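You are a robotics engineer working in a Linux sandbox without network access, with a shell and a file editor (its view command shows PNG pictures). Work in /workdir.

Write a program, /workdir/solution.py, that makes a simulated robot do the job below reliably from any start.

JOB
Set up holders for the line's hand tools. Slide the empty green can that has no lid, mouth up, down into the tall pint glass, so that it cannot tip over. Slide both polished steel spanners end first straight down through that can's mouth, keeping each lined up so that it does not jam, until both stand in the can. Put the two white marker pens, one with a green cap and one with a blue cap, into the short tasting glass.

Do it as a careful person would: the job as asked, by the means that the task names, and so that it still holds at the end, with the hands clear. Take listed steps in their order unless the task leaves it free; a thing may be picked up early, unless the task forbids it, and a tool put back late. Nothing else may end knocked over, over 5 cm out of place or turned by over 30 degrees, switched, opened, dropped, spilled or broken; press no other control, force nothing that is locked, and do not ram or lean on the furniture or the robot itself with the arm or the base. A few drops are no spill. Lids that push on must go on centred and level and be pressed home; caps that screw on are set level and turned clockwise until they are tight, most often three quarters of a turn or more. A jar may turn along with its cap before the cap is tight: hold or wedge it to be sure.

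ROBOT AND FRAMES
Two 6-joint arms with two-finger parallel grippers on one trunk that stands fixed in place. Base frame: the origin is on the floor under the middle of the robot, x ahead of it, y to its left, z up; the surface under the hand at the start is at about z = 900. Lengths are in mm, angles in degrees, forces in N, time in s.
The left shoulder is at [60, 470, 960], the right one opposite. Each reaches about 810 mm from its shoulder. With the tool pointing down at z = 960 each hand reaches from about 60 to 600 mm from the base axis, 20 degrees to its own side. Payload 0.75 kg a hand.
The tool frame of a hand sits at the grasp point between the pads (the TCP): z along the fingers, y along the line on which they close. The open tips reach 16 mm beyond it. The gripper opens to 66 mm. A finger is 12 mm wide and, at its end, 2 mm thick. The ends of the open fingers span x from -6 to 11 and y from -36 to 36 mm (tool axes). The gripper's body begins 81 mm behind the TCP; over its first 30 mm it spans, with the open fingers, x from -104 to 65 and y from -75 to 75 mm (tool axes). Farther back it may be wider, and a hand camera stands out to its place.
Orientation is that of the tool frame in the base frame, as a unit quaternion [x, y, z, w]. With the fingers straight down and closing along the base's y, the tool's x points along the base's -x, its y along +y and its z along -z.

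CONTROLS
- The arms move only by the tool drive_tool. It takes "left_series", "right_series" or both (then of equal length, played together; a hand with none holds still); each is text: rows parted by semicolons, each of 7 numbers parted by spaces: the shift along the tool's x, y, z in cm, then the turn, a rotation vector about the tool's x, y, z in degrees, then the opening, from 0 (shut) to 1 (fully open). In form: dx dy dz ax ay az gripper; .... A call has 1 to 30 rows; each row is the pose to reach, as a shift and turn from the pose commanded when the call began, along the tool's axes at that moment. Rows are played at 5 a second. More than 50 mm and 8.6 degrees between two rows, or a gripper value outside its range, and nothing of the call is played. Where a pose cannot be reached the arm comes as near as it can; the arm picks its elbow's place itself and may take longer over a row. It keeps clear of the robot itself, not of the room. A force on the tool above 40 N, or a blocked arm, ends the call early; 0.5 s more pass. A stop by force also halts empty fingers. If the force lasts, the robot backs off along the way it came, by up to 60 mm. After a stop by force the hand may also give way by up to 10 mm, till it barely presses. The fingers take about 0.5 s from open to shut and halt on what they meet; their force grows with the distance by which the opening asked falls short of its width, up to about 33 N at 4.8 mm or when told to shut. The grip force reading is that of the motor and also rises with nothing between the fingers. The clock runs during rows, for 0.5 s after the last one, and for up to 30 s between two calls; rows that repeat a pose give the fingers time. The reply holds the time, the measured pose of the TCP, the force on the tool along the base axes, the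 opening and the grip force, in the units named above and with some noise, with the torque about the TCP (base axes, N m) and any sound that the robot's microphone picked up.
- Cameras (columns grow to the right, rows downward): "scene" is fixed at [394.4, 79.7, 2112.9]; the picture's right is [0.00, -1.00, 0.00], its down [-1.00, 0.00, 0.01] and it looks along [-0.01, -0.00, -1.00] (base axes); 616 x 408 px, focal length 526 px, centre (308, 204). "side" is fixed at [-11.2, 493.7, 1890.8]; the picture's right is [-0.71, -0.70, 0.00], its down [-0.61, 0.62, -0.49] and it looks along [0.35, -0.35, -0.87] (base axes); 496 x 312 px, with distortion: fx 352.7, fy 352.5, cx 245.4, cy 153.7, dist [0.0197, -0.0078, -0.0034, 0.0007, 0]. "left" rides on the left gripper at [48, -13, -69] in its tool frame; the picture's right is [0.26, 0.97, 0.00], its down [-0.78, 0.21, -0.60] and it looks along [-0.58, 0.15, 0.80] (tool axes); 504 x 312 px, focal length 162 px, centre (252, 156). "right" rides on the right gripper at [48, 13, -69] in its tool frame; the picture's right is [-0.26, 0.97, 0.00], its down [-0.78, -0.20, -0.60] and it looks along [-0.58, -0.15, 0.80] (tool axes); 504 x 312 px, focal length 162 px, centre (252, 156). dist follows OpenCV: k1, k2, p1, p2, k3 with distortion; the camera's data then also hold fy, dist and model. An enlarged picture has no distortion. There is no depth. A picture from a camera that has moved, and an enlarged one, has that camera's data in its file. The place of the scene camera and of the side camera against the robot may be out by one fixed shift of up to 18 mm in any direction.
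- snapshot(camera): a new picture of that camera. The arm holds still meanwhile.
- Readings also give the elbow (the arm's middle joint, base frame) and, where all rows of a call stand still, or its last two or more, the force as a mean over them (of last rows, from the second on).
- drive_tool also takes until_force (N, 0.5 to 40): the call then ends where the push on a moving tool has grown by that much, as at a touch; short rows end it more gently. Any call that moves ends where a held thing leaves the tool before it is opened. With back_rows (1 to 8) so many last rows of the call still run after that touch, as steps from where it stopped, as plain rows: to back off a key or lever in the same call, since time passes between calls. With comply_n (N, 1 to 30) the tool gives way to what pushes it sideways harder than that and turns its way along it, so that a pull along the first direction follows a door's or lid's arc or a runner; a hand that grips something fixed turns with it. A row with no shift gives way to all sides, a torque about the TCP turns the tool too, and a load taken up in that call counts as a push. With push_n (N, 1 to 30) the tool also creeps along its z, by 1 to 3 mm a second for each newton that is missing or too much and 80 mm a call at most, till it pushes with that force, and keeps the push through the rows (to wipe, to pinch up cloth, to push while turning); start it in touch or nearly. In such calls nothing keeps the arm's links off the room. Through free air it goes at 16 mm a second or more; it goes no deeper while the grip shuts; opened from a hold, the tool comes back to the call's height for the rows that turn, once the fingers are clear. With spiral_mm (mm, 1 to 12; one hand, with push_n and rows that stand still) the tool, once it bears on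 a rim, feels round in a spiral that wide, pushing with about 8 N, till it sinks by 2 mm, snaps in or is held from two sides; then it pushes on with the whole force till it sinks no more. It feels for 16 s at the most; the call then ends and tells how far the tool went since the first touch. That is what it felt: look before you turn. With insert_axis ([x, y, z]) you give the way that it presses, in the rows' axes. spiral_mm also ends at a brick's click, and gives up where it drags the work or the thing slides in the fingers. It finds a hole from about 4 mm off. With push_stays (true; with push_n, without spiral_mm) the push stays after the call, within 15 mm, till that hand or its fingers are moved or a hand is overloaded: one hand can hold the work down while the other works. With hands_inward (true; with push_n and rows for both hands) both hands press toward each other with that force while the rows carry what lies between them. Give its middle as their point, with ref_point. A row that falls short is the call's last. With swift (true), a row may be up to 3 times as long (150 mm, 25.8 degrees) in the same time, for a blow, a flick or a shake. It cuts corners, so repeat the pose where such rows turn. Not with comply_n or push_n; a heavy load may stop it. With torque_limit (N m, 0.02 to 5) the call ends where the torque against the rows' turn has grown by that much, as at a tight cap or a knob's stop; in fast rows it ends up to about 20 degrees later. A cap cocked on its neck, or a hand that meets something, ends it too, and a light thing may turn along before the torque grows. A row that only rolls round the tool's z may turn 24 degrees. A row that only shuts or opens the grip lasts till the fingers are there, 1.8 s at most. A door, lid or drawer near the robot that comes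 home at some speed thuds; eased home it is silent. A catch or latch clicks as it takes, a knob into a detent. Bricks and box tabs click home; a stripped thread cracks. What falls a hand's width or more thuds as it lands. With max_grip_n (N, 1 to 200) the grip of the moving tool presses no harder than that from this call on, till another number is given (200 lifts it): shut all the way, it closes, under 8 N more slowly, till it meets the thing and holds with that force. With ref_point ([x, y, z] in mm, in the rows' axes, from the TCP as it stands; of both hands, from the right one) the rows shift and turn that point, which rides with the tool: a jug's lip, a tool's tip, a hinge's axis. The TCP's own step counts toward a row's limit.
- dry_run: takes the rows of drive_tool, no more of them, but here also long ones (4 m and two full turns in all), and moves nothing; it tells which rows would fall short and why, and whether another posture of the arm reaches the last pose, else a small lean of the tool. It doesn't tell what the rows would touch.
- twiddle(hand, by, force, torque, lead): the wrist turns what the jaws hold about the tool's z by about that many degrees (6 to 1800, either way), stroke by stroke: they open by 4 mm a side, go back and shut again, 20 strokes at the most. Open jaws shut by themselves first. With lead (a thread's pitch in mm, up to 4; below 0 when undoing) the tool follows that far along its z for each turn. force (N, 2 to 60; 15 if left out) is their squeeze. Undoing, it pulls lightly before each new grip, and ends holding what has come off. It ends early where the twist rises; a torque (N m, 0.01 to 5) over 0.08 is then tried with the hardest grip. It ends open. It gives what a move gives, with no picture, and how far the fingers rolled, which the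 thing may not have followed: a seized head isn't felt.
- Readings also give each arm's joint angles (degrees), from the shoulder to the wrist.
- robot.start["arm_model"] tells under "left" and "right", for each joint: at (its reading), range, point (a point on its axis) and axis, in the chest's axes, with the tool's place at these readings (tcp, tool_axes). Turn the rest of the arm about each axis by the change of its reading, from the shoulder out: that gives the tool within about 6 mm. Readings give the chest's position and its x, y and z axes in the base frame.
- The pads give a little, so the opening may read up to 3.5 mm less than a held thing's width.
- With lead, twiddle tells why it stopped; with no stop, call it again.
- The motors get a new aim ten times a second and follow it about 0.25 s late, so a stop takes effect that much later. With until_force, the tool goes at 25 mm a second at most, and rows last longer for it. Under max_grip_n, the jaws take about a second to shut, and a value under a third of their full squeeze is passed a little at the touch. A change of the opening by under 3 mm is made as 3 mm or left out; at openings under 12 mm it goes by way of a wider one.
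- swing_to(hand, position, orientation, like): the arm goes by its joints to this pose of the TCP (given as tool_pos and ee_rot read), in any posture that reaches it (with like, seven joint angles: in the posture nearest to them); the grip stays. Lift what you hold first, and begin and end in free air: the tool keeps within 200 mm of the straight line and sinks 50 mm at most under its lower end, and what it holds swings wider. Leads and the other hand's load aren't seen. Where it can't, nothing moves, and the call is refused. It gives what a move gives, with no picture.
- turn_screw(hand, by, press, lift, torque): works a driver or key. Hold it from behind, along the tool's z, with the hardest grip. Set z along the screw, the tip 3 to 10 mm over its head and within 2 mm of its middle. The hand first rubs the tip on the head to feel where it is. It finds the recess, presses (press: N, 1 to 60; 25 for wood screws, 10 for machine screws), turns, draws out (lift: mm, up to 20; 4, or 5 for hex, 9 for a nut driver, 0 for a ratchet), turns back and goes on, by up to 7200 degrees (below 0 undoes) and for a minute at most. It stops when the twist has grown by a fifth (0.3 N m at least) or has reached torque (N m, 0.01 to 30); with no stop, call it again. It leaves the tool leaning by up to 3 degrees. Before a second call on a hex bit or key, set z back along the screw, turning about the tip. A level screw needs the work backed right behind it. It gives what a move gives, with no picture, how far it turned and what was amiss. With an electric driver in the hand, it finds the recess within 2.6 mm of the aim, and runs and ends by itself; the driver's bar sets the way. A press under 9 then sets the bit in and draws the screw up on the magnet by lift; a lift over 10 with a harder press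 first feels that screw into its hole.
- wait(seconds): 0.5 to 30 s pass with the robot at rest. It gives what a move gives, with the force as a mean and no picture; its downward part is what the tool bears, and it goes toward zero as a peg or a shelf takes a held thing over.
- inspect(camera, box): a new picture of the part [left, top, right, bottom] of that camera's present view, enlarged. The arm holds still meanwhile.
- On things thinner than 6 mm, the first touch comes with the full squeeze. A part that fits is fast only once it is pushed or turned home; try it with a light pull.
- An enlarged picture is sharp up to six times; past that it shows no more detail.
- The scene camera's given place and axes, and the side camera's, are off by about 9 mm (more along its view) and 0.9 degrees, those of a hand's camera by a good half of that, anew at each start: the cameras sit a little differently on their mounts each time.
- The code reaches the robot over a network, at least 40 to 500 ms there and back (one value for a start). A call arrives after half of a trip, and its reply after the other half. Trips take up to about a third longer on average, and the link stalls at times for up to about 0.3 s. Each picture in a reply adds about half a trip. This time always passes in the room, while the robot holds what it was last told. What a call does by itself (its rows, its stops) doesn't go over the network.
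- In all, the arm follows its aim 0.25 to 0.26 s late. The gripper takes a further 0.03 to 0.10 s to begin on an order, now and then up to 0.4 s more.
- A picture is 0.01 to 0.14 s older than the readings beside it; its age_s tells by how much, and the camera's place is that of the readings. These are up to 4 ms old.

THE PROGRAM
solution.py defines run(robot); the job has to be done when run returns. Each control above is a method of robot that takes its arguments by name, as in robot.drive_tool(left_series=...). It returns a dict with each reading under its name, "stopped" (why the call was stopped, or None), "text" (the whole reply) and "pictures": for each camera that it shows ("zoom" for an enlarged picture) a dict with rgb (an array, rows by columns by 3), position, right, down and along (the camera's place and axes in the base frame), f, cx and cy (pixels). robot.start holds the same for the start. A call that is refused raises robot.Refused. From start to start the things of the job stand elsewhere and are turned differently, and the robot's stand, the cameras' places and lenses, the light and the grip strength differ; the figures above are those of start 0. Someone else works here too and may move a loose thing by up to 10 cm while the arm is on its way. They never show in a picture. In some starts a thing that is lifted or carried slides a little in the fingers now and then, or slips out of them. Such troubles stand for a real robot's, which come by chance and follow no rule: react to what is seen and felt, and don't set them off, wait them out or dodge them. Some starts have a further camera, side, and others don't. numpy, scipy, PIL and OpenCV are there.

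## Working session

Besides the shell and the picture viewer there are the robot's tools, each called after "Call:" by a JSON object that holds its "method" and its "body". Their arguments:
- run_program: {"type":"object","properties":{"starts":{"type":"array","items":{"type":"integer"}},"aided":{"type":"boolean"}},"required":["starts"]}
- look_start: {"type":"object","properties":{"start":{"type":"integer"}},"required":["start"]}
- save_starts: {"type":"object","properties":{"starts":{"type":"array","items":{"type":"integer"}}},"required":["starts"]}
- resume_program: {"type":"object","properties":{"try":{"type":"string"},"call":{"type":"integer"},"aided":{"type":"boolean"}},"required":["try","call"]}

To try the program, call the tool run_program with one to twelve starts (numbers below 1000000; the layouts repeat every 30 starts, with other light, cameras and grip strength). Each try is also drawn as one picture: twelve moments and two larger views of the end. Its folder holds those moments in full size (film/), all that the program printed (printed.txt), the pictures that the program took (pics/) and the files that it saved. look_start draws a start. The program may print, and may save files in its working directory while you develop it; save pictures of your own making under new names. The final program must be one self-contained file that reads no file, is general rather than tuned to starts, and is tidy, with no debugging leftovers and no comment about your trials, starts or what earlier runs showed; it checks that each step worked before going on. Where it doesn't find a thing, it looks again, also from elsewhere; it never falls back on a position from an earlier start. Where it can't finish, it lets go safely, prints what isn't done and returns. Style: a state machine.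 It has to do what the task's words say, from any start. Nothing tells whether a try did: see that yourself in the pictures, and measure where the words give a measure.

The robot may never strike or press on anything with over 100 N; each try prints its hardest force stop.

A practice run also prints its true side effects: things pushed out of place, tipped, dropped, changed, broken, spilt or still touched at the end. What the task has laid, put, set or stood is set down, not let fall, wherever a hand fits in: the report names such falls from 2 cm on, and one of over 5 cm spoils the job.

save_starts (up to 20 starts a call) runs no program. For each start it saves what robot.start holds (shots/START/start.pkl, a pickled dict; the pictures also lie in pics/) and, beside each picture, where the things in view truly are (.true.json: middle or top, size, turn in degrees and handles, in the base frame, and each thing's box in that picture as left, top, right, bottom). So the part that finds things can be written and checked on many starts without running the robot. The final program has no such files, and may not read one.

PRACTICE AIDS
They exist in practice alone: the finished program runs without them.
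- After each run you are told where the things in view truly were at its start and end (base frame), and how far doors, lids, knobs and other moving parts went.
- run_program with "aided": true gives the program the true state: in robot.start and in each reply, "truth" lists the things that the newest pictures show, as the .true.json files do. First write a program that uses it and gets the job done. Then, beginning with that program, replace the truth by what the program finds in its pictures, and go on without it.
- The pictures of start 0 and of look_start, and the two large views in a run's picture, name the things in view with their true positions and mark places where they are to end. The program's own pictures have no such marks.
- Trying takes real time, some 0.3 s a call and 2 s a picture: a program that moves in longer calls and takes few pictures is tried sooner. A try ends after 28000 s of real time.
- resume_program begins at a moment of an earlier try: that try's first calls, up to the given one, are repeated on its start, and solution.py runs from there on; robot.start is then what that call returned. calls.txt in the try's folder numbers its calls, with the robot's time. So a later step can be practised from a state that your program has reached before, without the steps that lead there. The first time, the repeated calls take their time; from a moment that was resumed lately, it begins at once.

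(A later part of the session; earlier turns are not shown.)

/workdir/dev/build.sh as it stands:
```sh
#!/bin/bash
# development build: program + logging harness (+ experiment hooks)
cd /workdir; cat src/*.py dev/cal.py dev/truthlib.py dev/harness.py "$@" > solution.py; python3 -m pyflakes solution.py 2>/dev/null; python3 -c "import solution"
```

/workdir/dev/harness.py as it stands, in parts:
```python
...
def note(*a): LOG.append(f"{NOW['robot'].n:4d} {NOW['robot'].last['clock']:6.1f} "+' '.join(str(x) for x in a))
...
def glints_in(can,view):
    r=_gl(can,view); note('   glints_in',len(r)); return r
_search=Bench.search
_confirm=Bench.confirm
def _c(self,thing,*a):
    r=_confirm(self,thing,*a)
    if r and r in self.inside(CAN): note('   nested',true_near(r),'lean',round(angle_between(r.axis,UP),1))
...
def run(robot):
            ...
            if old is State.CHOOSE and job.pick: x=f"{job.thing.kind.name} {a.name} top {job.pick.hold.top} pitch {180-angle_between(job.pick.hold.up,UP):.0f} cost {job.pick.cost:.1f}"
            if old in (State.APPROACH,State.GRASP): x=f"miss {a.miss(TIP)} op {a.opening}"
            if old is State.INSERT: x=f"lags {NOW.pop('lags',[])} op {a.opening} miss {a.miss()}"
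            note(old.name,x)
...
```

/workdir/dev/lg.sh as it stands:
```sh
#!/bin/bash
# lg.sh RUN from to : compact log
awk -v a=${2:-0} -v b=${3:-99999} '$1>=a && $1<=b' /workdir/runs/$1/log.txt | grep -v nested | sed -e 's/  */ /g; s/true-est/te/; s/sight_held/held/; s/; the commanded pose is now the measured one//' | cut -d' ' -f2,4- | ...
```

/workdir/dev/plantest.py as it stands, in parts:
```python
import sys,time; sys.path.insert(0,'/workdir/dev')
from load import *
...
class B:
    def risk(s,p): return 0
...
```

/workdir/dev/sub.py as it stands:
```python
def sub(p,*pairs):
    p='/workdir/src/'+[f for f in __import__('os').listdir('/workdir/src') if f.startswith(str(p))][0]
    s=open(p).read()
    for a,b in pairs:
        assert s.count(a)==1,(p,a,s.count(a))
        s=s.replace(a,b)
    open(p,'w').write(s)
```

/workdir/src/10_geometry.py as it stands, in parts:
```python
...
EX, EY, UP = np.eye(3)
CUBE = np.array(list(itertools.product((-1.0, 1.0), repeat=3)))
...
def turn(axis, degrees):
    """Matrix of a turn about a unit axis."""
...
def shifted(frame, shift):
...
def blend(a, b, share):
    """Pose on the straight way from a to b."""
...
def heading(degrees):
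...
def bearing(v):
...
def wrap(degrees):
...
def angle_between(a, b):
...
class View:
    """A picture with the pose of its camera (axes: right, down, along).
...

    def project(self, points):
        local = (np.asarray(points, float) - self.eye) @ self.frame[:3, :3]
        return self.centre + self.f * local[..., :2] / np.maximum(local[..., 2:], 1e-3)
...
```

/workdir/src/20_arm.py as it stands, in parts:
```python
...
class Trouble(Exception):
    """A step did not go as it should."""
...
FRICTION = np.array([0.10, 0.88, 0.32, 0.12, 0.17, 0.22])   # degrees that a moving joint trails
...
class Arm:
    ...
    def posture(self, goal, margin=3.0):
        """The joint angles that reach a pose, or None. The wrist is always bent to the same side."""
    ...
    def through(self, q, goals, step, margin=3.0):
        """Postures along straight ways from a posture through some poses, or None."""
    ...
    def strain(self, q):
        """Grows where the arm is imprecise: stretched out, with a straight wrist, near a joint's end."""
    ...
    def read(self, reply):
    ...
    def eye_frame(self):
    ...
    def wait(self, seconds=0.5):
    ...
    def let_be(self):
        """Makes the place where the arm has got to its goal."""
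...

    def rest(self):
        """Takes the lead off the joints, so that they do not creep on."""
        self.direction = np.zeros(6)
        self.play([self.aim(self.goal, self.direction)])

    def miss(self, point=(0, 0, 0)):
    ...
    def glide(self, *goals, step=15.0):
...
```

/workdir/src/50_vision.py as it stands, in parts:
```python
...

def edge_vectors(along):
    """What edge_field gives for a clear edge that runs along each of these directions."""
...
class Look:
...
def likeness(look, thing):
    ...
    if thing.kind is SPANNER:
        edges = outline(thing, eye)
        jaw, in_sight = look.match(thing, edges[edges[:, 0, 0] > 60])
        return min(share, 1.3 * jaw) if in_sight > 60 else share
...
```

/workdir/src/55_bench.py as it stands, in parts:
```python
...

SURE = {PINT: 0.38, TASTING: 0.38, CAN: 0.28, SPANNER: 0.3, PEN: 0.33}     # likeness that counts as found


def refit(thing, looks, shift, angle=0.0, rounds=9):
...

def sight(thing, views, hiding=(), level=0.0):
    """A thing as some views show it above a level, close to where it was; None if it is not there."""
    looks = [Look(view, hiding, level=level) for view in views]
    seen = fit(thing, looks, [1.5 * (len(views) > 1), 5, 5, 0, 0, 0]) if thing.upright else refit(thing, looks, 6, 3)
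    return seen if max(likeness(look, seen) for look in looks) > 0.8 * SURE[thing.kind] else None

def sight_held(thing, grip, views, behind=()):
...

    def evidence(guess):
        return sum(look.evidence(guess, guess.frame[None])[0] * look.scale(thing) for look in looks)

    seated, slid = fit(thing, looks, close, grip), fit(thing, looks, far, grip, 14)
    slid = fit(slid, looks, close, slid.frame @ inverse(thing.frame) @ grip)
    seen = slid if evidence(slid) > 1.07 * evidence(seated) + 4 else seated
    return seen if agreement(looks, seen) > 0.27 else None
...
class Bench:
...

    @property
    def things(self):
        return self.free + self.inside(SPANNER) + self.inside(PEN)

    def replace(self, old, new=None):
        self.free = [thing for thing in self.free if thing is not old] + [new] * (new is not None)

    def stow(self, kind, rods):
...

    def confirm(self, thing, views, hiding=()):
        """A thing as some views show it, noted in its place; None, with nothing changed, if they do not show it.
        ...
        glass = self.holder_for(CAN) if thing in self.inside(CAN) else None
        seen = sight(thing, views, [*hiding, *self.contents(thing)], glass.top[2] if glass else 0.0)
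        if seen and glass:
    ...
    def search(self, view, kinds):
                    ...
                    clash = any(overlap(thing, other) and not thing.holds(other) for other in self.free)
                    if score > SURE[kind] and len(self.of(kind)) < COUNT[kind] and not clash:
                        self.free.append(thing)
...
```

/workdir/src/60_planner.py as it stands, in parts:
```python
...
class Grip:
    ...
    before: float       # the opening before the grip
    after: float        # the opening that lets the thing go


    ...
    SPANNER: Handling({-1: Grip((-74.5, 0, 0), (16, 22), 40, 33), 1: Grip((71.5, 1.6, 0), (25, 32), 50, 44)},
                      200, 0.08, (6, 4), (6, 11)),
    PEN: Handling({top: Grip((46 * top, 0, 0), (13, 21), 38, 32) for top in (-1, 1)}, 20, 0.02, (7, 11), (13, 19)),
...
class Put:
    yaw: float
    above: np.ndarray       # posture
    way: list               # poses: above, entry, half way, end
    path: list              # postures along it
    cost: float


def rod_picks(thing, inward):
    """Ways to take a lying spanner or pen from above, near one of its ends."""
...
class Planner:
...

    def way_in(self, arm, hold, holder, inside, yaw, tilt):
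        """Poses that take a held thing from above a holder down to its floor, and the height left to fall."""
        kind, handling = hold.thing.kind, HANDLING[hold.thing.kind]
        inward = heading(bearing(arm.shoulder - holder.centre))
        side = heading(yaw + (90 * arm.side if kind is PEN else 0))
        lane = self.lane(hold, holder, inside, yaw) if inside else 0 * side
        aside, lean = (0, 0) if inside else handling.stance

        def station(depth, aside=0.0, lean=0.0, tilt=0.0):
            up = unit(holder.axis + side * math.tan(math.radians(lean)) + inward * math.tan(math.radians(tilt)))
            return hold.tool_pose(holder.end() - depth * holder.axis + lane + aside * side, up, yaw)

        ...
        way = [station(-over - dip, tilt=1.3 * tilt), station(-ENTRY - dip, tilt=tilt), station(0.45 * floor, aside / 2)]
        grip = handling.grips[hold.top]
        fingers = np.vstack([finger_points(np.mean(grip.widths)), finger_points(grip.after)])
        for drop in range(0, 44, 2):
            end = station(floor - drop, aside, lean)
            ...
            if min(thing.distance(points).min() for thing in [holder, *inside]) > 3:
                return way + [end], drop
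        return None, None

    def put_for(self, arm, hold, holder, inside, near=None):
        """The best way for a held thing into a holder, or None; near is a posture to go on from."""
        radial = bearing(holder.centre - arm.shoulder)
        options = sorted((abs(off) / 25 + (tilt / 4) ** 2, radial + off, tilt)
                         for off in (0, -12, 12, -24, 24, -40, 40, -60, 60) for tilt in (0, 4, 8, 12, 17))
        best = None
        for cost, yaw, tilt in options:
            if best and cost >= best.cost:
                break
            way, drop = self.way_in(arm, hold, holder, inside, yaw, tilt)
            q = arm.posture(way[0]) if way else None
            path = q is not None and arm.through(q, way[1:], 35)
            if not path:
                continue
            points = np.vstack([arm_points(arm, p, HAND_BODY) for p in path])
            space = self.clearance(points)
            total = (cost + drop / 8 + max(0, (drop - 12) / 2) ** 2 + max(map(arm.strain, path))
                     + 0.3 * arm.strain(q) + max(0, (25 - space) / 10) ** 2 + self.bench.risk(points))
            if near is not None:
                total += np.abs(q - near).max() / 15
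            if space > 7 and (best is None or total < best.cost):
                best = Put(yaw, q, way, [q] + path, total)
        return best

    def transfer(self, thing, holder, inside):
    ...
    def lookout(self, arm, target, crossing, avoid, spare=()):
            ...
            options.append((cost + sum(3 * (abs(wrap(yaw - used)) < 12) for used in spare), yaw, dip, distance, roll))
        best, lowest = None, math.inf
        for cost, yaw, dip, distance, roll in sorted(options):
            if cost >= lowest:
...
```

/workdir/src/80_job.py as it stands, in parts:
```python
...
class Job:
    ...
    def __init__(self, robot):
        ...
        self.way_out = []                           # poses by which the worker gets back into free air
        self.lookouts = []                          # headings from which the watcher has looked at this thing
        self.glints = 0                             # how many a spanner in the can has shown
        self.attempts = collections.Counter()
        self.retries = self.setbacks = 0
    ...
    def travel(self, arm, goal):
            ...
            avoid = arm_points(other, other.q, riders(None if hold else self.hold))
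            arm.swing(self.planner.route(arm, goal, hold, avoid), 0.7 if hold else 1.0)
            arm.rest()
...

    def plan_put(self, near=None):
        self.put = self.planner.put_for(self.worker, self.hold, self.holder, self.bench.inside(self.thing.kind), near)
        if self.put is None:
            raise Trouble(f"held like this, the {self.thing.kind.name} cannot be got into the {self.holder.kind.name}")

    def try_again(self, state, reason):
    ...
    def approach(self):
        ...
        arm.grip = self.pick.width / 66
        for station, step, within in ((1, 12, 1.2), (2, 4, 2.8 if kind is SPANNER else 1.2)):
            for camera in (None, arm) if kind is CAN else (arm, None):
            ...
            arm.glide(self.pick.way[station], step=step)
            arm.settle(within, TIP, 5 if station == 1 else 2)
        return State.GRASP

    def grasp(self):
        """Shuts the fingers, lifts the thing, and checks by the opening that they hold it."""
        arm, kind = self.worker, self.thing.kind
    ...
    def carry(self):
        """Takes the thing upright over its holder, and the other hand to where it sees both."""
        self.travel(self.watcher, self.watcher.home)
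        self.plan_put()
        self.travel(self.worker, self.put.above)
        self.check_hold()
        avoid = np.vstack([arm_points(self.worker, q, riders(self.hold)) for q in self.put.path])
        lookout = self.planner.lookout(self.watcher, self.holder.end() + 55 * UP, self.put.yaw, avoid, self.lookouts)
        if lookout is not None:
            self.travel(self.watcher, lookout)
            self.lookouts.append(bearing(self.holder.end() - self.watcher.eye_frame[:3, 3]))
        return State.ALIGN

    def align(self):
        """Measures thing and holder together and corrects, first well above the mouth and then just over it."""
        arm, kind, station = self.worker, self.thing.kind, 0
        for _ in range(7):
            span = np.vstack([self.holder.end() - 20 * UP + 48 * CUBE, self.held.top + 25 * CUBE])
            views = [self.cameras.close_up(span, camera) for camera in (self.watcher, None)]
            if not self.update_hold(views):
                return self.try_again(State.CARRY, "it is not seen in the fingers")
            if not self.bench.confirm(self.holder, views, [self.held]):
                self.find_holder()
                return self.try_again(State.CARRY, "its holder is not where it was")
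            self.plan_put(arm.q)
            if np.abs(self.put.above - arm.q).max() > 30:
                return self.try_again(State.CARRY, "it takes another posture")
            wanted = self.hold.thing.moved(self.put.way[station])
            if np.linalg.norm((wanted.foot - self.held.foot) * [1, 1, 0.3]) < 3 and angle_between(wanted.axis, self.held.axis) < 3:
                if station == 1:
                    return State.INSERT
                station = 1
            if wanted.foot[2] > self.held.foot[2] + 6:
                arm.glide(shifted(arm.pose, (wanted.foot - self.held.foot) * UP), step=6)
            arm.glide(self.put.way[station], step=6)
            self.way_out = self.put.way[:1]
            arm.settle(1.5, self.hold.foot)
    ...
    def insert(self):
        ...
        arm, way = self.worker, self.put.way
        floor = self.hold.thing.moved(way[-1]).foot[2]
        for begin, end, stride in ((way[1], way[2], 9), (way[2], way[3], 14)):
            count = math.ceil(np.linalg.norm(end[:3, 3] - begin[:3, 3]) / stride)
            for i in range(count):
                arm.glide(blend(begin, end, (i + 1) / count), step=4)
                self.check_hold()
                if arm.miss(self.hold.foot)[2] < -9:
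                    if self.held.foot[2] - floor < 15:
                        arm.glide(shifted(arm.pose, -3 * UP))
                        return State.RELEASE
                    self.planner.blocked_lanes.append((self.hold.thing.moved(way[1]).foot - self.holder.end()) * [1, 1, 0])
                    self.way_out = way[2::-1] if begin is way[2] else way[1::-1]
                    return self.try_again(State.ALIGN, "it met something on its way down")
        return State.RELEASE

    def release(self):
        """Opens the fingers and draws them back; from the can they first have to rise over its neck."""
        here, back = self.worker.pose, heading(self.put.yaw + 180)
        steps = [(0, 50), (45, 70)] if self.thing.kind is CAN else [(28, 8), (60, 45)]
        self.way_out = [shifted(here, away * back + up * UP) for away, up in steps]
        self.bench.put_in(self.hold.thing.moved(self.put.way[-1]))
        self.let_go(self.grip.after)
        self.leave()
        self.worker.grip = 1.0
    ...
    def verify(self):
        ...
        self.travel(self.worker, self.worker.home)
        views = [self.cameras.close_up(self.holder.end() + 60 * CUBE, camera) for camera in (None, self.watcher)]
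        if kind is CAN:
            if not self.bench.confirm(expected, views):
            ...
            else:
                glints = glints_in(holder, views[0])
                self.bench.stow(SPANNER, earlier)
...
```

View /workdir/view/a.png

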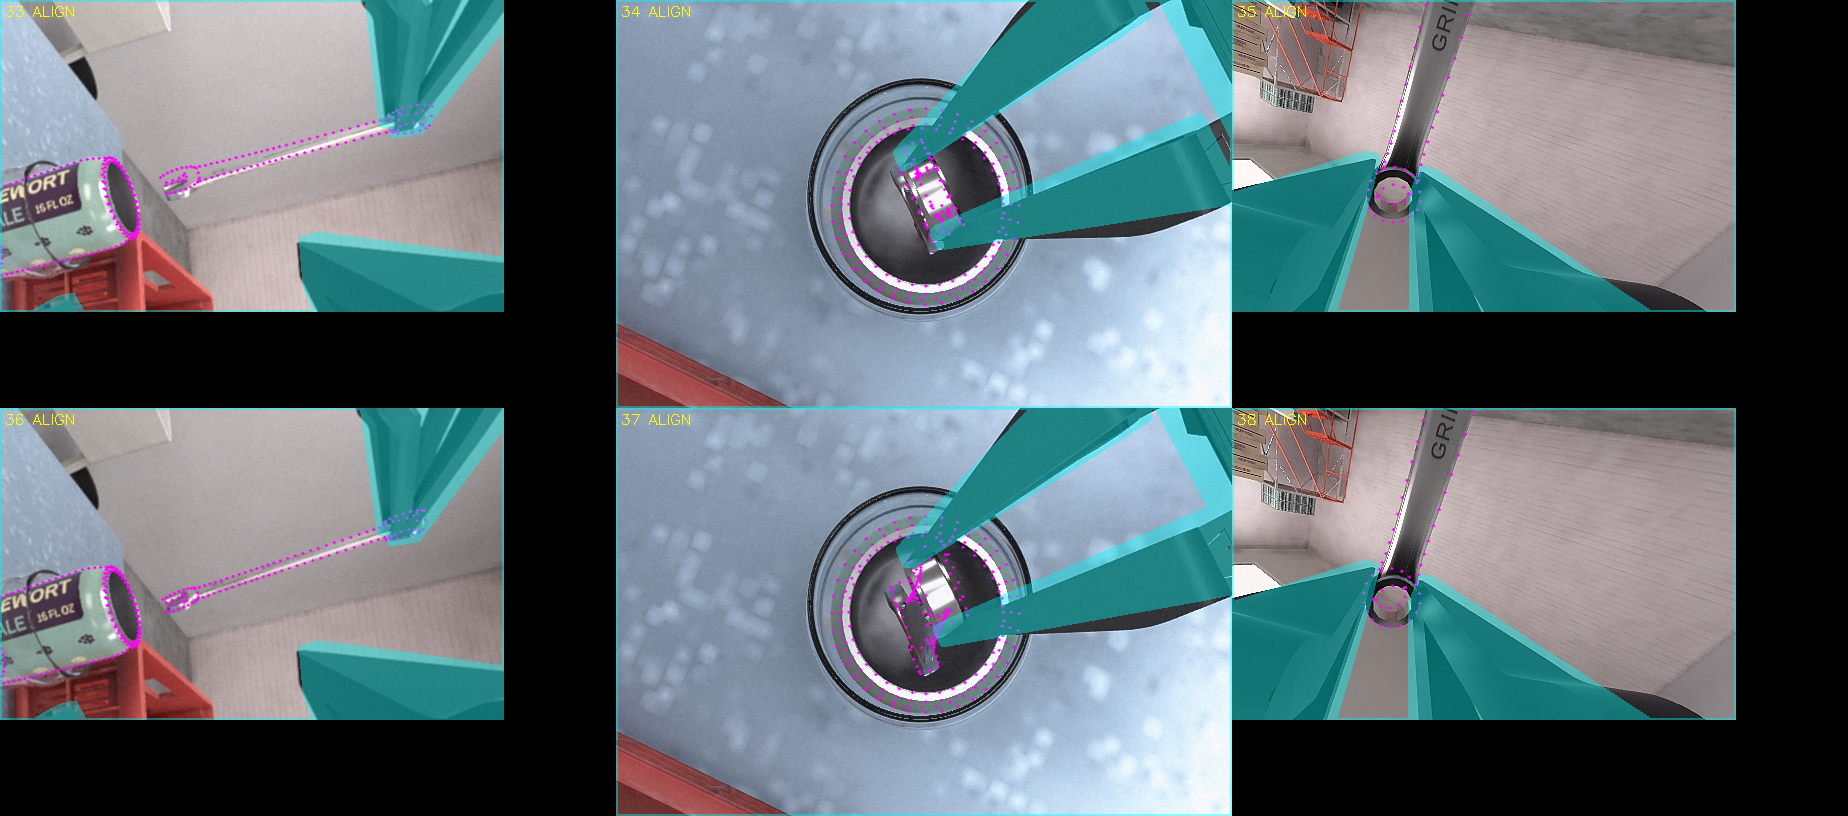

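```bash
cd /workdir && cp -r src /tmp/src_024
cat > /tmp/e.py <<'E'
import sys; sys.path.insert(0,'/workdir/dev')
from sub import sub
sub(10,('''    def project(self, points):
''','''    @property
    def matrix(self):
        """Takes a direction to its pixel, in OpenCV's count."""
        return np.array([[self.f, 0, self.centre[0] - 0.5], [0, self.f, self.centre[1] - 0.5], [0, 0, 1]]) @ self.frame[:3, :3].T

    def project(self, points):
'''))
sub(50,('''def edge_vectors(along):''','''def changes(view, backdrop):
    """A view that is light where it differs from an earlier one from the same place, and dark elsewhere."""
    before = cv2.warpPerspective(backdrop.rgb, view.matrix @ np.linalg.inv(backdrop.matrix), view.rgb.shape[1::-1],
                                 borderMode=cv2.BORDER_REPLICATE)
    now, before = (cv2.GaussianBlur(np.float32(image), (0, 0), 0.8) for image in (view.rgb, before))
    before *= np.median((now + 1) / (before + 1), axis=(0, 1))
    gap = np.maximum(now - cv2.dilate(before, None), cv2.erode(before, None) - now).max(2)
    light = cv2.morphologyEx(np.clip((gap - 3) / 14, 0, 1), cv2.MORPH_CLOSE, np.ones((3, 3)))
    other = View(np.uint8(np.dstack([20 + 100 * light] * 3)), view.frame, view.f, view.centre)
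    other.screens = view.screens + backdrop.screens
    return other


def edge_vectors(along):'''),
('''        edges = outline(thing, eye)
        jaw, in_sight''','''        edges, steel = outline(thing, eye), look.colours(np.linspace(thing.end(-0.7), thing.end(0.6), 20))
        if len(steel) > 5 and np.median(steel.min(1) / steel.max(1)) < 0.6:
            return 0.0
        jaw, in_sight'''))
sub(55,('''def sight(thing, views, hiding=(), level=0.0):
    """A thing as some views show it above a level, close to where it was; None if it is not there."""
    looks = [Look(view, hiding, level=level) for view in views]
    seen = fit(thing, looks, [1.5 * (len(views) > 1), 5, 5, 0, 0, 0]) if thing.upright else refit(thing, looks, 6, 3)
''','''def evidence(looks, thing):
    """By how many mm more of a thing's outline meet edges than by chance, over several looks."""
    return sum(look.evidence(thing, thing.frame[None])[0] * look.scale(thing) for look in looks)


def sight(thing, views, hiding=(), level=0.0, doubt=0.0):
    """A thing as some views show it above a level, close to where it was; None if it is not there.

    It counts as unmoved unless the evidence grows by the share doubt."""
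    looks = [Look(view, hiding, level=level) for view in views]
    seen = fit(thing, looks, [1.5 * (len(views) > 1), 5, 5, 0, 0, 0]) if thing.upright else refit(thing, looks, 6, 3)
    if evidence(looks, seen) < (1 + doubt) * evidence(looks, thing):
        seen = thing
'''),
('''
    def evidence(guess):
        return sum(look.evidence(guess, guess.frame[None])[0] * look.scale(thing) for look in looks)

''',''),
('evidence(slid) > 1.07 * evidence(seated) + 4','evidence(looks, slid) > 1.07 * evidence(looks, seated) + 4'),
('def confirm(self, thing, views, hiding=()):','def confirm(self, thing, views, hiding=(), doubt=0.0):'),
('glass.top[2] if glass else 0.0)','glass.top[2] if glass else 0.0, doubt)'),
('''                    if score > SURE[kind] and len(self.of(kind)) < COUNT[kind] and not clash:''',
'''                    needed = SURE[kind] + (0.0 if kind in self.missing() else SURPLUS)
                    if score > needed and len(self.of(kind)) < COUNT[kind] and not clash:'''),
('''PEN: 0.33}     # likeness that counts as found
''','''PEN: 0.33}     # likeness that counts as found
SURPLUS = 0.1                                                              # more, if all are accounted for
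'''))
sub(60,('200, 0.08, (6, 4), (6, 11))','200, 0.08, (8, 4.5), (6, 11))'),
('''    after: float        # the opening that lets the thing go
''','''    after: float        # the opening that lets the thing go beside another
'''),
('''    yaw: float
    above: np.ndarray       # posture
    way: list               # poses: above, entry, half way, end
    path: list              # postures along it
    cost: float
''','''    yaw: float
    lane: np.ndarray        # offset from the holder's axis
    width: float            # the opening that lets the thing go
    way: list = None        # poses: above, entry, half way, end
    path: list = None       # postures along it
    drop: float = 0.0       # what the thing then lacks of the floor
    cost: float = 0.0
'''),
('''    def way_in(self, arm, hold, holder, inside, yaw, tilt):
        """Poses that take a held thing from above a holder down to its floor, and the height left to fall."""
        kind, handling = hold.thing.kind, HANDLING[hold.thing.kind]
        inward = heading(bearing(arm.shoulder - holder.centre))
        side = heading(yaw + (90 * arm.side if kind is PEN else 0))
        lane = self.lane(hold, holder, inside, yaw) if inside else 0 * side
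''','''    def way_in(self, arm, hold, holder, inside, put, tilt):
        """A put with the poses that take a held thing from above a holder down to its floor, or None."""
        kind, handling = hold.thing.kind, HANDLING[hold.thing.kind]
        inward = heading(bearing(arm.shoulder - holder.centre))
        side = heading(put.yaw + (90 * arm.side if kind is PEN else 0))
'''),
('depth * holder.axis + lane + aside * side, up, yaw)','depth * holder.axis + put.lane + aside * side, up, put.yaw)'),
('''        grip = handling.grips[hold.top]
        fingers = np.vstack([finger_points(np.mean(grip.widths)), finger_points(grip.after)])
''','''        fingers = np.vstack([finger_points(width) for width in np.linspace(handling.grips[hold.top].widths[0] + 2, put.width, 3)])
'''),
('''                return way + [end], drop
        return None, None

    def put_for(self, arm, hold, holder, inside, near=None):
        """The best way for a held thing into a holder, or None; near is a posture to go on from."""
        radial = bearing(holder.centre - arm.shoulder)
        options = sorted((abs(off) / 25 + (tilt / 4) ** 2, radial + off, tilt)
                         for off in (0, -12, 12, -24, 24, -40, 40, -60, 60) for tilt in (0, 4, 8, 12, 17))
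        best = None
        for cost, yaw, tilt in options:
            if best and cost >= best.cost:
                break
            way, drop = self.way_in(arm, hold, holder, inside, yaw, tilt)
            q = arm.posture(way[0]) if way else None
            path = q is not None and arm.through(q, way[1:], 35)
            if not path:
                continue
            points = np.vstack([arm_points(arm, p, HAND_BODY) for p in path])
            space = self.clearance(points)
            total = (cost + drop / 8 + max(0, (drop - 12) / 2) ** 2 + max(map(arm.strain, path))
                     + 0.3 * arm.strain(q) + max(0, (25 - space) / 10) ** 2 + self.bench.risk(points))
            if near is not None:
                total += np.abs(q - near).max() / 15
            if space > 7 and (best is None or total < best.cost):
                best = Put(yaw, q, way, [q] + path, total)
        return best
''','''                return replace(put, way=way + [end], drop=drop)
        return None

    def put_for(self, arm, hold, holder, inside, like=None):
        """The best way for a held thing into a holder, or None; like is a put whose heading and lane are to stay."""
        radial = bearing(holder.centre - arm.shoulder)
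        yaws = [like.yaw] if like else radial + np.array([0, -12, 12, -24, 24, -40, 40, -60, 60])
        best, after = None, HANDLING[hold.thing.kind].grips[hold.top].after
        for cost, yaw, tilt in sorted((abs(yaw - radial) / 25 + (tilt / 4) ** 2, yaw, tilt)
                                      for yaw in yaws for tilt in (0, 4, 8, 12, 17)):
            if best and cost >= best.cost:
                break
            put = like or (Put(yaw, self.lane(hold, holder, inside, yaw), after) if inside else Put(yaw, np.zeros(3), max(after, 58)))
            put = self.way_in(arm, hold, holder, inside, put, tilt)
            q = arm.posture(put.way[0]) if put else None
            path = q is not None and arm.through(q, put.way[1:], 35)
            if not path:
                continue
            points = np.vstack([arm_points(arm, p, HAND_BODY) for p in path])
            space = self.clearance(points)
            cost += (put.drop / 8 + max(0, (put.drop - 8) / 2) ** 2 + max(map(arm.strain, path))
                     + 0.3 * arm.strain(q) + max(0, (25 - space) / 10) ** 2 + self.bench.risk(points))
            if space > 7 and (best is None or cost < best.cost):
                best = replace(put, path=[q] + path, cost=cost)
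        return best
'''))
sub(20,('''    def rest(self):
        """Takes the lead off the joints, so that they do not creep on."""
        self.direction = np.zeros(6)
''','''    def rest(self):
        """Takes the lead off the joints, so that they neither creep on nor press."""
        self.direction, self.lead = np.zeros(6), np.array([-FRICTION, FRICTION])
'''))
sub(80,('''        self.lookouts = []                          # headings from which the watcher has looked at this thing
''','''        self.lookouts = []                          # headings from which the watcher has looked at this thing
        self.backdrops = []                         # the holder without this thing, seen by the watcher and from overhead
'''),
('0.7 if hold else 1.0','0.55 if hold else 1.0'),
('''    def plan_put(self, near=None):
        self.put = self.planner.put_for(self.worker, self.hold, self.holder, self.bench.inside(self.thing.kind), near)
        if self.put is None:
            raise Trouble(f"held like this, the {self.thing.kind.name} cannot be got into the {self.holder.kind.name}")
''','''    def plan_put(self, like=None):
        return self.planner.put_for(self.worker, self.hold, self.holder, self.bench.inside(self.thing.kind), like)

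    def look_at_holder(self):
        """Views of the holder's mouth and of the room for the thing above it: the watcher's, and from overhead."""
        mouth = self.holder.end()
        span = np.vstack([mouth - 20 * UP + 48 * CUBE, mouth + (self.thing.kind.length + 45) * UP + 30 * CUBE])
        return [self.cameras.close_up(span, camera) for camera in (self.watcher, None)]
'''),
('''            arm.settle(within, TIP, 5 if station == 1 else 2)
        return State.GRASP''','''            arm.settle(within, TIP, 5 if station == 1 else 2)
        if kind is SPANNER:         # the fingertips rest on the bench
            arm.let_be()
            arm.rest()
        return State.GRASP'''),
('(2, 4, 2.8 if kind is SPANNER else 1.2)','(2, 4, 3.6 if kind is SPANNER else 1.2)'),
('''        """Takes the thing upright over its holder, and the other hand to where it sees both."""
        self.travel(self.watcher, self.watcher.home)
        self.plan_put()
        self.travel(self.worker, self.put.above)
        self.check_hold()
        avoid = np.vstack([arm_points(self.worker, q, riders(self.hold)) for q in self.put.path])
        lookout = self.planner.lookout(self.watcher, self.holder.end() + 55 * UP, self.put.yaw, avoid, self.lookouts)
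        if lookout is not None:
            self.travel(self.watcher, lookout)
            self.lookouts.append(bearing(self.holder.end() - self.watcher.eye_frame[:3, 3]))
        return State.ALIGN
''','''        """Takes the other hand to where it sees the holder from the side, and then the thing upright over the holder."""
        self.put = self.plan_put()
        if self.put is None:
            raise Trouble(f"held like this, the {self.thing.kind.name} cannot be got into the {self.holder.kind.name}")
        postures = [*np.linspace(self.worker.q, self.put.path[0], 6), *self.put.path]
        avoid = np.vstack([arm_points(self.worker, q, riders(self.hold)) for q in postures])
        self.travel(self.watcher, self.planner.lookout(self.watcher, self.holder.end() + 55 * UP, self.put.yaw, avoid, self.lookouts))
        self.lookouts.append(bearing(self.holder.end() - self.watcher.eye_frame[:3, 3]))
        self.watcher.wait(1.0)
        self.backdrops = self.look_at_holder()
        for view in self.backdrops:
            view.screens.append(self.held.around(15))
        if not self.bench.confirm(self.holder, self.backdrops):
            self.find_holder()
            return self.try_again(State.CARRY, "its holder is not where it was")
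        self.travel(self.worker, self.put.path[0])
        return State.ALIGN
'''),
('''        arm, kind, station = self.worker, self.thing.kind, 0
        for _ in range(7):
            span = np.vstack([self.holder.end() - 20 * UP + 48 * CUBE, self.held.top + 25 * CUBE])
            views = [self.cameras.close_up(span, camera) for camera in (self.watcher, None)]
            if not self.update_hold(views):
                return self.try_again(State.CARRY, "it is not seen in the fingers")
            if not self.bench.confirm(self.holder, views, [self.held]):
                self.find_holder()
                return self.try_again(State.CARRY, "its holder is not where it was")
            self.plan_put(arm.q)
            if np.abs(self.put.above - arm.q).max() > 30:
                return self.try_again(State.CARRY, "it takes another posture")
            wanted = self.hold.thing.moved(self.put.way[station])
            if np.linalg.norm((wanted.foot - self.held.foot) * [1, 1, 0.3]) < 3 and angle_between(wanted.axis, self.held.axis) < 3:
                if station == 1:
                    return State.INSERT
                station = 1
            if wanted.foot[2] > self.held.foot[2] + 6:
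                arm.glide(shifted(arm.pose, (wanted.foot - self.held.foot) * UP), step=6)
            arm.glide(self.put.way[station], step=6)
''','''        arm, station, planned = self.worker, 0, self.put
        for within in np.linspace(3, 5, 8):
            views = self.look_at_holder()
            if not self.update_hold([changes(views[0], self.backdrops[0]), *views]):
                return self.try_again(State.CARRY, "it is not seen in the fingers")
            if not self.bench.confirm(self.holder, views, [self.held], doubt=0.2):
                self.find_holder()
                return self.try_again(State.CARRY, "its holder is not where it was")
            put = self.plan_put(planned)
            if put is None or put.cost > planned.cost + 8:
                return self.try_again(State.CARRY, "it takes another way in")
            self.put, wanted = put, self.hold.thing.moved(put.way[station])
            off = np.linalg.norm((wanted.foot - self.held.foot) * [1, 1, 0.3])
            if off < within and angle_between(wanted.axis, self.held.axis) < within:
                if station == 1:
                    return State.INSERT
                station = 1
            elif off > 9:
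                station = 0
                rise = max(0, (self.hold.thing.moved(put.way[0]).foot - self.held.foot)[2])
                arm.glide(shifted(arm.pose, rise * UP), step=6)
            if station == 0 and np.abs(put.path[0] - arm.q).max() > 30:
                self.travel(arm, put.path[0])
            arm.glide(put.way[station], step=6)
'''),
('''        floor = self.hold.thing.moved(way[-1]).foot[2]
        for begin, end, stride in ((way[1], way[2], 9), (way[2], way[3], 14)):
            count = math.ceil(np.linalg.norm(end[:3, 3] - begin[:3, 3]) / stride)
            for i in range(count):
                arm.glide(blend(begin, end, (i + 1) / count), step=4)
                self.check_hold()
                if arm.miss(self.hold.foot)[2] < -9:
                    if self.held.foot[2] - floor < 15:
                        arm.glide(shifted(arm.pose, -3 * UP))
                        return State.RELEASE
                    self.planner.blocked_lanes.append((self.hold.thing.moved(way[1]).foot - self.holder.end()) * [1, 1, 0])
                    self.way_out = way[2::-1] if begin is way[2] else way[1::-1]
                    return self.try_again(State.ALIGN, "it met something on its way down")
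        return State.RELEASE
''','''        slack = 0.0     # how far friction alone holds the hand back
        for leg, stride in ((1, 8), (2, 12)):
            count = math.ceil(np.linalg.norm(way[leg + 1][:3, 3] - way[leg][:3, 3]) / stride)
            for i in range(count):
                arm.glide(blend(way[leg], way[leg + 1], (i + 1) / count), step=4)
                self.check_hold()
                lag, depth = -arm.miss(self.hold.foot)[2], (self.holder.end() - self.held.foot)[2]
                if depth < -6:
                    slack = min(max(slack, lag), 6)
                if lag > (14 if depth > 15 else 8 + slack):
                    self.planner.blocked_lanes.append(self.put.lane)
                    self.way_out = way[leg::-1]
                    return self.try_again(State.CARRY, "it met something on its way down")
        if lag > 6:
            arm.glide(shifted(arm.pose, -3 * UP))
        return State.RELEASE
'''),
('''        """Opens the fingers and draws them back; from the can they first have to rise over its neck."""
        here, back = self.worker.pose, heading(self.put.yaw + 180)
        steps = [(0, 50), (45, 70)] if self.thing.kind is CAN else [(28, 8), (60, 45)]
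        self.way_out = [shifted(here, away * back + up * UP) for away, up in steps]
        self.bench.put_in(self.hold.thing.moved(self.put.way[-1]))
        self.let_go(self.grip.after)
''','''        """Opens the fingers, raises them off the thing, and draws them back."""
        clear = shifted(self.worker.pose, (50 if self.thing.kind is CAN else 35) * UP)
        self.way_out = [clear, shifted(clear, 45 * heading(self.put.yaw + 180) + 20 * UP)]
        self.bench.put_in(self.hold.thing.moved(self.put.way[-1]))
        self.let_go(self.put.width)
'''),
('''        views = [self.cameras.close_up(self.holder.end() + 60 * CUBE, camera) for camera in (None, self.watcher)]
''','''        views = self.look_at_holder()
'''),
('glints_in(holder, views[0])','glints_in(holder, views[1])'))
sub(60,('''        best, lowest = None, math.inf
        for cost, yaw, dip, distance, roll in sorted(options):''','''        best, lowest = arm.home, math.inf
        for cost, yaw, dip, distance, roll in sorted(options):'''))
E
python3 /tmp/e.py && python3 - <<'E'
import re
p='/workdir/dev/harness.py'; s=open(p).read()
s=s.replace('''def _c(self,thing,*a):
    r=_confirm(self,thing,*a)''','''def _c(self,thing,*a,**k):
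    r=_confirm(self,thing,*a,**k)''')
s=s.replace('''            if old is State.INSERT:''','''            if old in (State.CARRY,State.ALIGN) and job.put: x=f"yaw {job.put.yaw:.0f} lane {job.put.lane@turn(UP,job.put.yaw)} drop {job.put.drop} cost {job.put.cost:.1f} wrist {a.q[4]:.0f} look {wrap(job.lookouts[-1]-job.put.yaw) if job.lookouts else 0:.0f}"
            if old is State.INSERT:''')
s=s.replace('''x=f"miss {a.miss(TIP)} op {a.opening}"''','''x=f"miss {a.miss(TIP)} op {a.opening} F {robot.last[a.name+'_ft_force']}"''')
s=s.replace('''_search=Bench.search''','''_pp=Job.plan_put
def _p(self,like=None):
    r=_pp(self,like)
    if like and r: note('   off',[((self.hold.thing.moved(w).foot-self.held.foot)@turn(UP,r.yaw)).round() for w in r.way[:2]],f'cost {r.cost:.1f} drop {r.drop}')
    return r
Job.plan_put=_p
_search=Bench.search''')
open(p,'w').write(s)
E
python3 dev/mkcal.py | tail -1; dev/build.sh; grep -n "above" src/*.py | grep -v '"""' | head; cat dev/plantest.py | head -30
```

```text
20
src/60_planner.py:49:    way: list = None        # poses: above, entry, half way, end
import sys,time; sys.path.insert(0,'/workdir/dev')
from load import *
load(globals(),pat='[0-6]*.py',extra=['/workdir/dev/truthlib.py'])
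class B:
    def risk(s,p): return 0
for s in map(int,sys.argv[1:]) if len(sys.argv)>1 else range(30):
    r=Rb(s); arms=[Arm(r,'left'),Arm(r,'right')]; b=B(); b.things=layout(s); P=Planner(arms,b); o=f'{s:2d}'; t0=time.time()
    holder={CAN:[t for t in b.things if t.kind is PINT][0],PEN:[t for t in b.things if t.kind is TASTING][0]}
    for kind in (CAN,SPANNER,PEN):
        inside=[]
        for th in [t for t in b.things if t.kind is kind]:
            pick,c=P.transfer(th,holder[kind],inside)
            b.things.remove(th)
            if pick is None: o+=f' |{kind.name[:3]} NONE'; continue
            put=P.put_for(pick.arm,pick.hold,holder[kind],inside); a=pick.arm
            other=arms[1-arms.index(a)]
            lo=P.lookout(other,holder[kind].end()+50*UP,put.yaw,np.vstack([arm_points(a,q,HAND_BODY) for q in put.path]))
            a.q=a.through(pick.hover,pick.way[1:]+[pick.lift],20)[-1]; rt=P.route(a,put.above,pick.hold); a.q=a.home
            pitch=180-angle_between(pick.hold.up,UP); tl=angle_between(place(put.way[1],pick.hold.up)-put.way[1][:3,3],UP)
            done=pick.hold.thing.moved(put.way[-1]); drop=done.foot[2]-holder[kind].foot[2]-holder[kind].kind.floor; done=done.moved(pose(-drop*UP))
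            o+=f' |{kind.name[:1]} {a.name[0]}{pick.hold.top:+d}{"f" if pick.hold.up[0]>0 else ""} {pick.cost:.0f}+{put.cost:.0f}'+(f' t{tl:.0f}' if tl>1 else '')+(f' d{drop:.0f}' if drop>1 else '')+(' NOLOOK' if lo is None else '')
            b.things.append(done); inside.append(done)
            if kind is CAN: holder[SPANNER]=done
    print(o,f'{time.time()-t0:.0f}s',flush=True)
```

```bash
cd /workdir && python3 - <<'E'
import sys; sys.path.insert(0,'/workdir/dev')
from sub import sub
sub(80,('''        if not self.bench.confirm(self.holder, self.backdrops):''','''        if not self.bench.confirm(self.holder, self.backdrops, doubt=0.2 if self.retries else 0.0):'''))
E
sed -i 's/put.above/put.path[0]/' dev/plantest.py; dev/build.sh; timeout 500 python3 dev/plantest.py 0 2 4 8 14 17 21 25 28
```

```text
 0 |c l+1 1+1 |s l-1 0+0 |s l+1 0+1 d4 |p r-1 0+0 |p r-1 0+0 2s
 2 |c l+1 1+1 |s l-1 0+0 |s l+1 2+1 d4 |p l+1 0+0 |p r+1 0+1 2s
 4 |c l+1 1+3 t4 |s l-1 0+4 t4 d6 |s l-1 0+3 t4 d8 |p r-1 0+0 |p r-1 0+0 8s
 8 |c l+1 1+2 |s l-1 1+2 t4 d6 |s l-1 3+5 t4 |p r-1 0+1 |p r+1 2+1 4s
14 |c l+1 1+1 |s l-1 0+0 |s l-1 0+0 |p l+1 0+5 t4 |p r+1 1+0 5s
17 |c l+1 1+4 t4 |s l+1 0+5 t4 d8 |s l-1 0+4 t4 d8 |p r+1 0+0 |p r-1 0+0 10s
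21 |c l+1 1+3 |s l-1 0+3 t4 d6 |s l-1 0+3 t4 d8 |p r+1 0+0 |p r+1 0+0 7s
25 |c l+1 1+1 |s l-1 0+2 d6 |s l-1 0+2 t4 |p r-1 0+0 |p r-1 0+0 3s
28 |c l+1 1+2 |s l-1 0+3 t4 d6 |s l+1 0+3 t4 d6 |p r-1 0+0 |p r-1 0+0 8s
```

Call:
{"method": "run_program", "body": {"starts": [9,17,11], "aided": true}}

```text
start 9: the program ran to its end; ended at 718 s after 379 calls; force stops 0; side effects: none; picture: runs/025_start9/film.png
truly, at the start (base frame, mm): open can middle [430.0, 47.0, 977.0], turned -137.0 degrees; sample glass middle [636.0, 173.0, 975.0], turned -58.0 degrees; spanner middle [471.0, 277.0, 904.0], turned 73.0 degrees; rail spanner middle [324.0, 162.0, 904.0], turned 16.0 degrees; marker pen middle [492.0, -206.0, 909.0], turned -122.0 degrees; tasting glass middle [612.0, -175.0, 946.0], turned -28.0 degrees; marker pen middle [360.0, -115.0, 909.0], turned 136.0 degrees; can tab middle [535.0, -619.0, 1054.0], turned to -0.0 degrees (shut 0.0, open 85.0); pilsner can middle [524.0, -620.0, 978.0], turned -85.0 degrees; green start button middle [600.0, -443.0, 967.0], slid to -0.0 (shut 0.0, open 5.0); red stop button middle [600.0, -517.0, 967.0], slid to -0.0 (shut 0.0, open 5.0); dark ale can middle [612.0, -661.0, 1023.0], turned 28.0 degrees; dark ale can middle [524.0, -740.0, 978.0], turned -50.0 degrees; emergency stop middle [665.0, -524.0, 985.0], slid to 0.0 (shut 0.0, open 7.0); speed dial middle [663.0, -446.0, 971.0], turned to 0.0 degrees (shut -60.0, open 60.0); batch card middle [600.0, -310.0, 901.0], turned 0.0 degrees
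truly, at the end (base frame, mm): open can middle [639.0, 172.0, 1023.0], turned -97.0 degrees; sample glass middle [635.0, 172.0, 975.0], turned -60.0 degrees; spanner middle [647.0, 174.0, 1036.0], turned 169.0 degrees; rail spanner middle [649.0, 161.0, 1036.0], turned 143.0 degrees; marker pen middle [627.0, -196.0, 979.0], turned -59.0 degrees; tasting glass middle [612.0, -175.0, 946.0], turned -28.0 degrees; marker pen middle [604.0, -164.0, 980.0], turned -64.0 degrees; can tab middle [535.0, -619.0, 1054.0], turned to -0.0 degrees (shut 0.0, open 85.0); pilsner can middle [524.0, -620.0, 978.0], turned -85.0 degrees; green start button middle [600.0, -443.0, 967.0], slid to -0.0 (shut 0.0, open 5.0); red stop button middle [600.0, -517.0, 967.0], slid to -0.0 (shut 0.0, open 5.0); can tab middle [608.0, -652.0, 1099.0], turned to -0.0 degrees (shut 0.0, open 85.0); dark ale can middle [612.0, -661.0, 1023.0], turned 28.0 degrees; dark ale can middle [524.0, -740.0, 978.0], turned -50.0 degrees; emergency stop middle [665.0, -524.0, 985.0], slid to 0.0 (shut 0.0, open 7.0); speed dial middle [663.0, -446.0, 971.0], turned to 0.0 degrees (shut -60.0, open 60.0)
truly, parts that move: can tab turns from 0 (shut) to 85 (open) degrees: -0 at the start, -0 to -0 on the way, -0 at the end; green start button slides from 0 (shut) to 5 (open) mm: -0 at the start, -0 to -0 on the way, -0 at the end; red stop button slides from 0 (shut) to 5 (open) mm: -0 at the start, -0 to -0 on the way, -0 at the end; emergency stop slides from 0 (shut) to 7 (open) mm: 0 at the start, 0 to 0 on the way, 0 at the end; speed dial turns from -60 (shut) to 60 (open) degrees: 0 at the start, 0 to 0 on the way, 0 at the end; can tab turns from 0 (shut) to 85 (open) degrees: -0 at the start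, -0 to -0 on the way, -0 at the end; can tab turns from 0 (shut) to 85 (open) degrees: -0 at the start, -0 to -0 on the way, -0 at the end
done
clock 712 real 812

start 17: the program ran to its end; ended at 910 s after 452 calls; force stops 0; side effects: none; picture: runs/025_start17/film.png
truly, at the start (base frame, mm): open can middle [458.0, 86.0, 977.0], turned -51.0 degrees; sample glass middle [701.0, 153.0, 975.0], turned -93.0 degrees; spanner middle [505.0, 346.0, 904.0], turned -86.0 degrees; rail spanner middle [411.0, 311.0, 904.0], turned -113.0 degrees; marker pen middle [438.0, -209.0, 909.0], turned 130.0 degrees; tasting glass middle [657.0, -151.0, 946.0], turned -168.0 degrees; marker pen middle [412.0, -48.0, 909.0], turned -178.0 degrees; can tab middle [635.0, -619.0, 1054.0], turned to -0.0 degrees (shut 0.0, open 85.0); pilsner can middle [624.0, -620.0, 978.0], turned -85.0 degrees; green start button middle [700.0, -443.0, 967.0], slid to -0.0 (shut 0.0, open 5.0); red stop button middle [700.0, -517.0, 967.0], slid to -0.0 (shut 0.0, open 5.0)
truly, at the end (base frame, mm): open can middle [701.0, 156.0, 1024.0], turned -58.0 degrees; sample glass middle [701.0, 153.0, 975.0], turned -93.0 degrees; spanner middle [715.0, 163.0, 1053.0], turned -130.0 degrees; rail spanner middle [700.0, 163.0, 1037.0], turned 105.0 degrees; marker pen middle [665.0, -175.0, 978.0], turned -73.0 degrees; tasting glass middle [657.0, -151.0, 946.0], turned -168.0 degrees; marker pen middle [645.0, -142.0, 980.0], turned 61.0 degrees; can tab middle [635.0, -619.0, 1054.0], turned to -0.0 degrees (shut 0.0, open 85.0); pilsner can middle [624.0, -620.0, 978.0], turned -85.0 degrees; green start button middle [700.0, -443.0, 967.0], slid to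 -0.0 (shut 0.0, open 5.0); red stop button middle [700.0, -517.0, 967.0], slid to -0.0 (shut 0.0, open 5.0)
truly, parts that move: can tab turns from 0 (shut) to 85 (open) degrees: -0 at the start, -0 to -0 on the way, -0 at the end; green start button slides from 0 (shut) to 5 (open) mm: -0 at the start, -0 to -0 on the way, -0 at the end; red stop button slides from 0 (shut) to 5 (open) mm: -0 at the start, -0 to -0 on the way, -0 at the end; speed dial turns from -60 (shut) to 60 (open) degrees: 0 at the start, 0 to 0 on the way, 0 at the end; emergency stop slides from 0 (shut) to 7 (open) mm: 0 at the start, 0 to 0 on the way, 0 at the end; can tab turns from 0 (shut) to 85 (open) degrees: -0 at the start, -0 to -0 on the way, -0 at the end; can tab turns from 0 (shut) to 85 (open) degrees: -0 at the start, -0 to -0 on the way, -0 at the end
carry: the left arm was stopped: stopped in row 7 (left hand): the held thing left the tool; the commanded pose is now the measured one
approach: the pen is no longer where it was
grasp: the right arm was stopped: stopped in row 9 (right hand): the held thing left the tool; the commanded pose is now the measured one
done
clock 906 real 1000

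start 11: the program ran to its end; ended at 343 s after 219 calls; force stops 0; side effects: empty tipped; picture: runs/025_start11/film.png
truly, at the start (base frame, mm): open can middle [422.0, -10.0, 977.0], turned 38.0 degrees; sample glass middle [542.0, 105.0, 975.0], turned 169.0 degrees; spanner middle [441.0, 342.0, 904.0], turned -100.0 degrees; rail spanner middle [341.0, 324.0, 904.0], turned 122.0 degrees; marker pen middle [382.0, -230.0, 909.0], turned 49.0 degrees; tasting glass middle [566.0, -57.0, 946.0], turned -149.0 degrees; marker pen middle [372.0, -122.0, 909.0], turned -4.0 degrees; can tab middle [535.0, -619.0, 1054.0], turned to -0.0 degrees (shut 0.0, open 85.0); pilsner can middle [524.0, -620.0, 978.0], turned -85.0 degrees; green start button middle [600.0, -443.0, 967.0], slid to -0.0 (shut 0.0, open 5.0); red stop button middle [600.0, -517.0, 967.0], slid to -0.0 (shut 0.0, open 5.0); dark ale can middle [612.0, -661.0, 1023.0], turned 28.0 degrees; dark ale can middle [524.0, -740.0, 978.0], turned -50.0 degrees; emergency stop middle [665.0, -524.0, 985.0], slid to 0.0 (shut 0.0, open 7.0); speed dial middle [663.0, -446.0, 971.0], turned to 0.0 degrees (shut -60.0, open 60.0); dark ale can middle [612.0, -728.0, 1023.0], turned -3.0 degrees
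truly, at the end (base frame, mm): open can middle [526.0, -166.0, 933.0], turned -175.0 degrees; sample glass middle [542.0, 105.0, 975.0], turned 169.0 degrees; spanner middle [441.0, 342.0, 904.0], turned -100.0 degrees; rail spanner middle [341.0, 324.0, 904.0], turned 122.0 degrees; marker pen middle [557.0, -49.0, 979.0], turned 22.0 degrees; tasting glass middle [566.0, -57.0, 946.0], turned -148.0 degrees; marker pen middle [583.0, -73.0, 980.0], turned 135.0 degrees; can tab middle [535.0, -619.0, 1054.0], turned to -0.0 degrees (shut 0.0, open 85.0); pilsner can middle [524.0, -620.0, 978.0], turned -85.0 degrees; green start button middle [600.0, -443.0, 967.0], slid to -0.0 (shut 0.0, open 5.0); red stop button middle [600.0, -517.0, 967.0], slid to -0.0 (shut 0.0, open 5.0); dark ale can middle [612.0, -661.0, 1023.0], turned 28.0 degrees; dark ale can middle [524.0, -740.0, 978.0], turned -50.0 degrees; emergency stop middle [665.0, -524.0, 985.0], slid to 0.0 (shut 0.0, open 7.0); speed dial middle [663.0, -446.0, 971.0], turned to 0.0 degrees (shut -60.0, open 60.0); dark ale can middle [612.0, -728.0, 1023.0], turned -3.0 degrees
truly, parts that move: can tab turns from 0 (shut) to 85 (open) degrees: -0 at the start, -0 to -0 on the way, -0 at the end; green start button slides from 0 (shut) to 5 (open) mm: -0 at the start, -0 to -0 on the way, -0 at the end; red stop button slides from 0 (shut) to 5 (open) mm: -0 at the start, -0 to -0 on the way, -0 at the end; emergency stop slides from 0 (shut) to 7 (open) mm: 0 at the start, 0 to 0 on the way, 0 at the end; speed dial turns from -60 (shut) to 60 (open) degrees: 0 at the start, 0 to 0 on the way, 0 at the end
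grasp: the left arm was stopped: stopped in row 7 (left hand): the held thing left the tool; the commanded pose is now the measured one
grasp: the left arm was stopped: stopped in row 9 (left hand): the held thing left the tool; the commanded pose is now the measured one
not done: 1 can(s) not in the pint glass; 2 spanner(s) not in the can
clock 340 real 445
```

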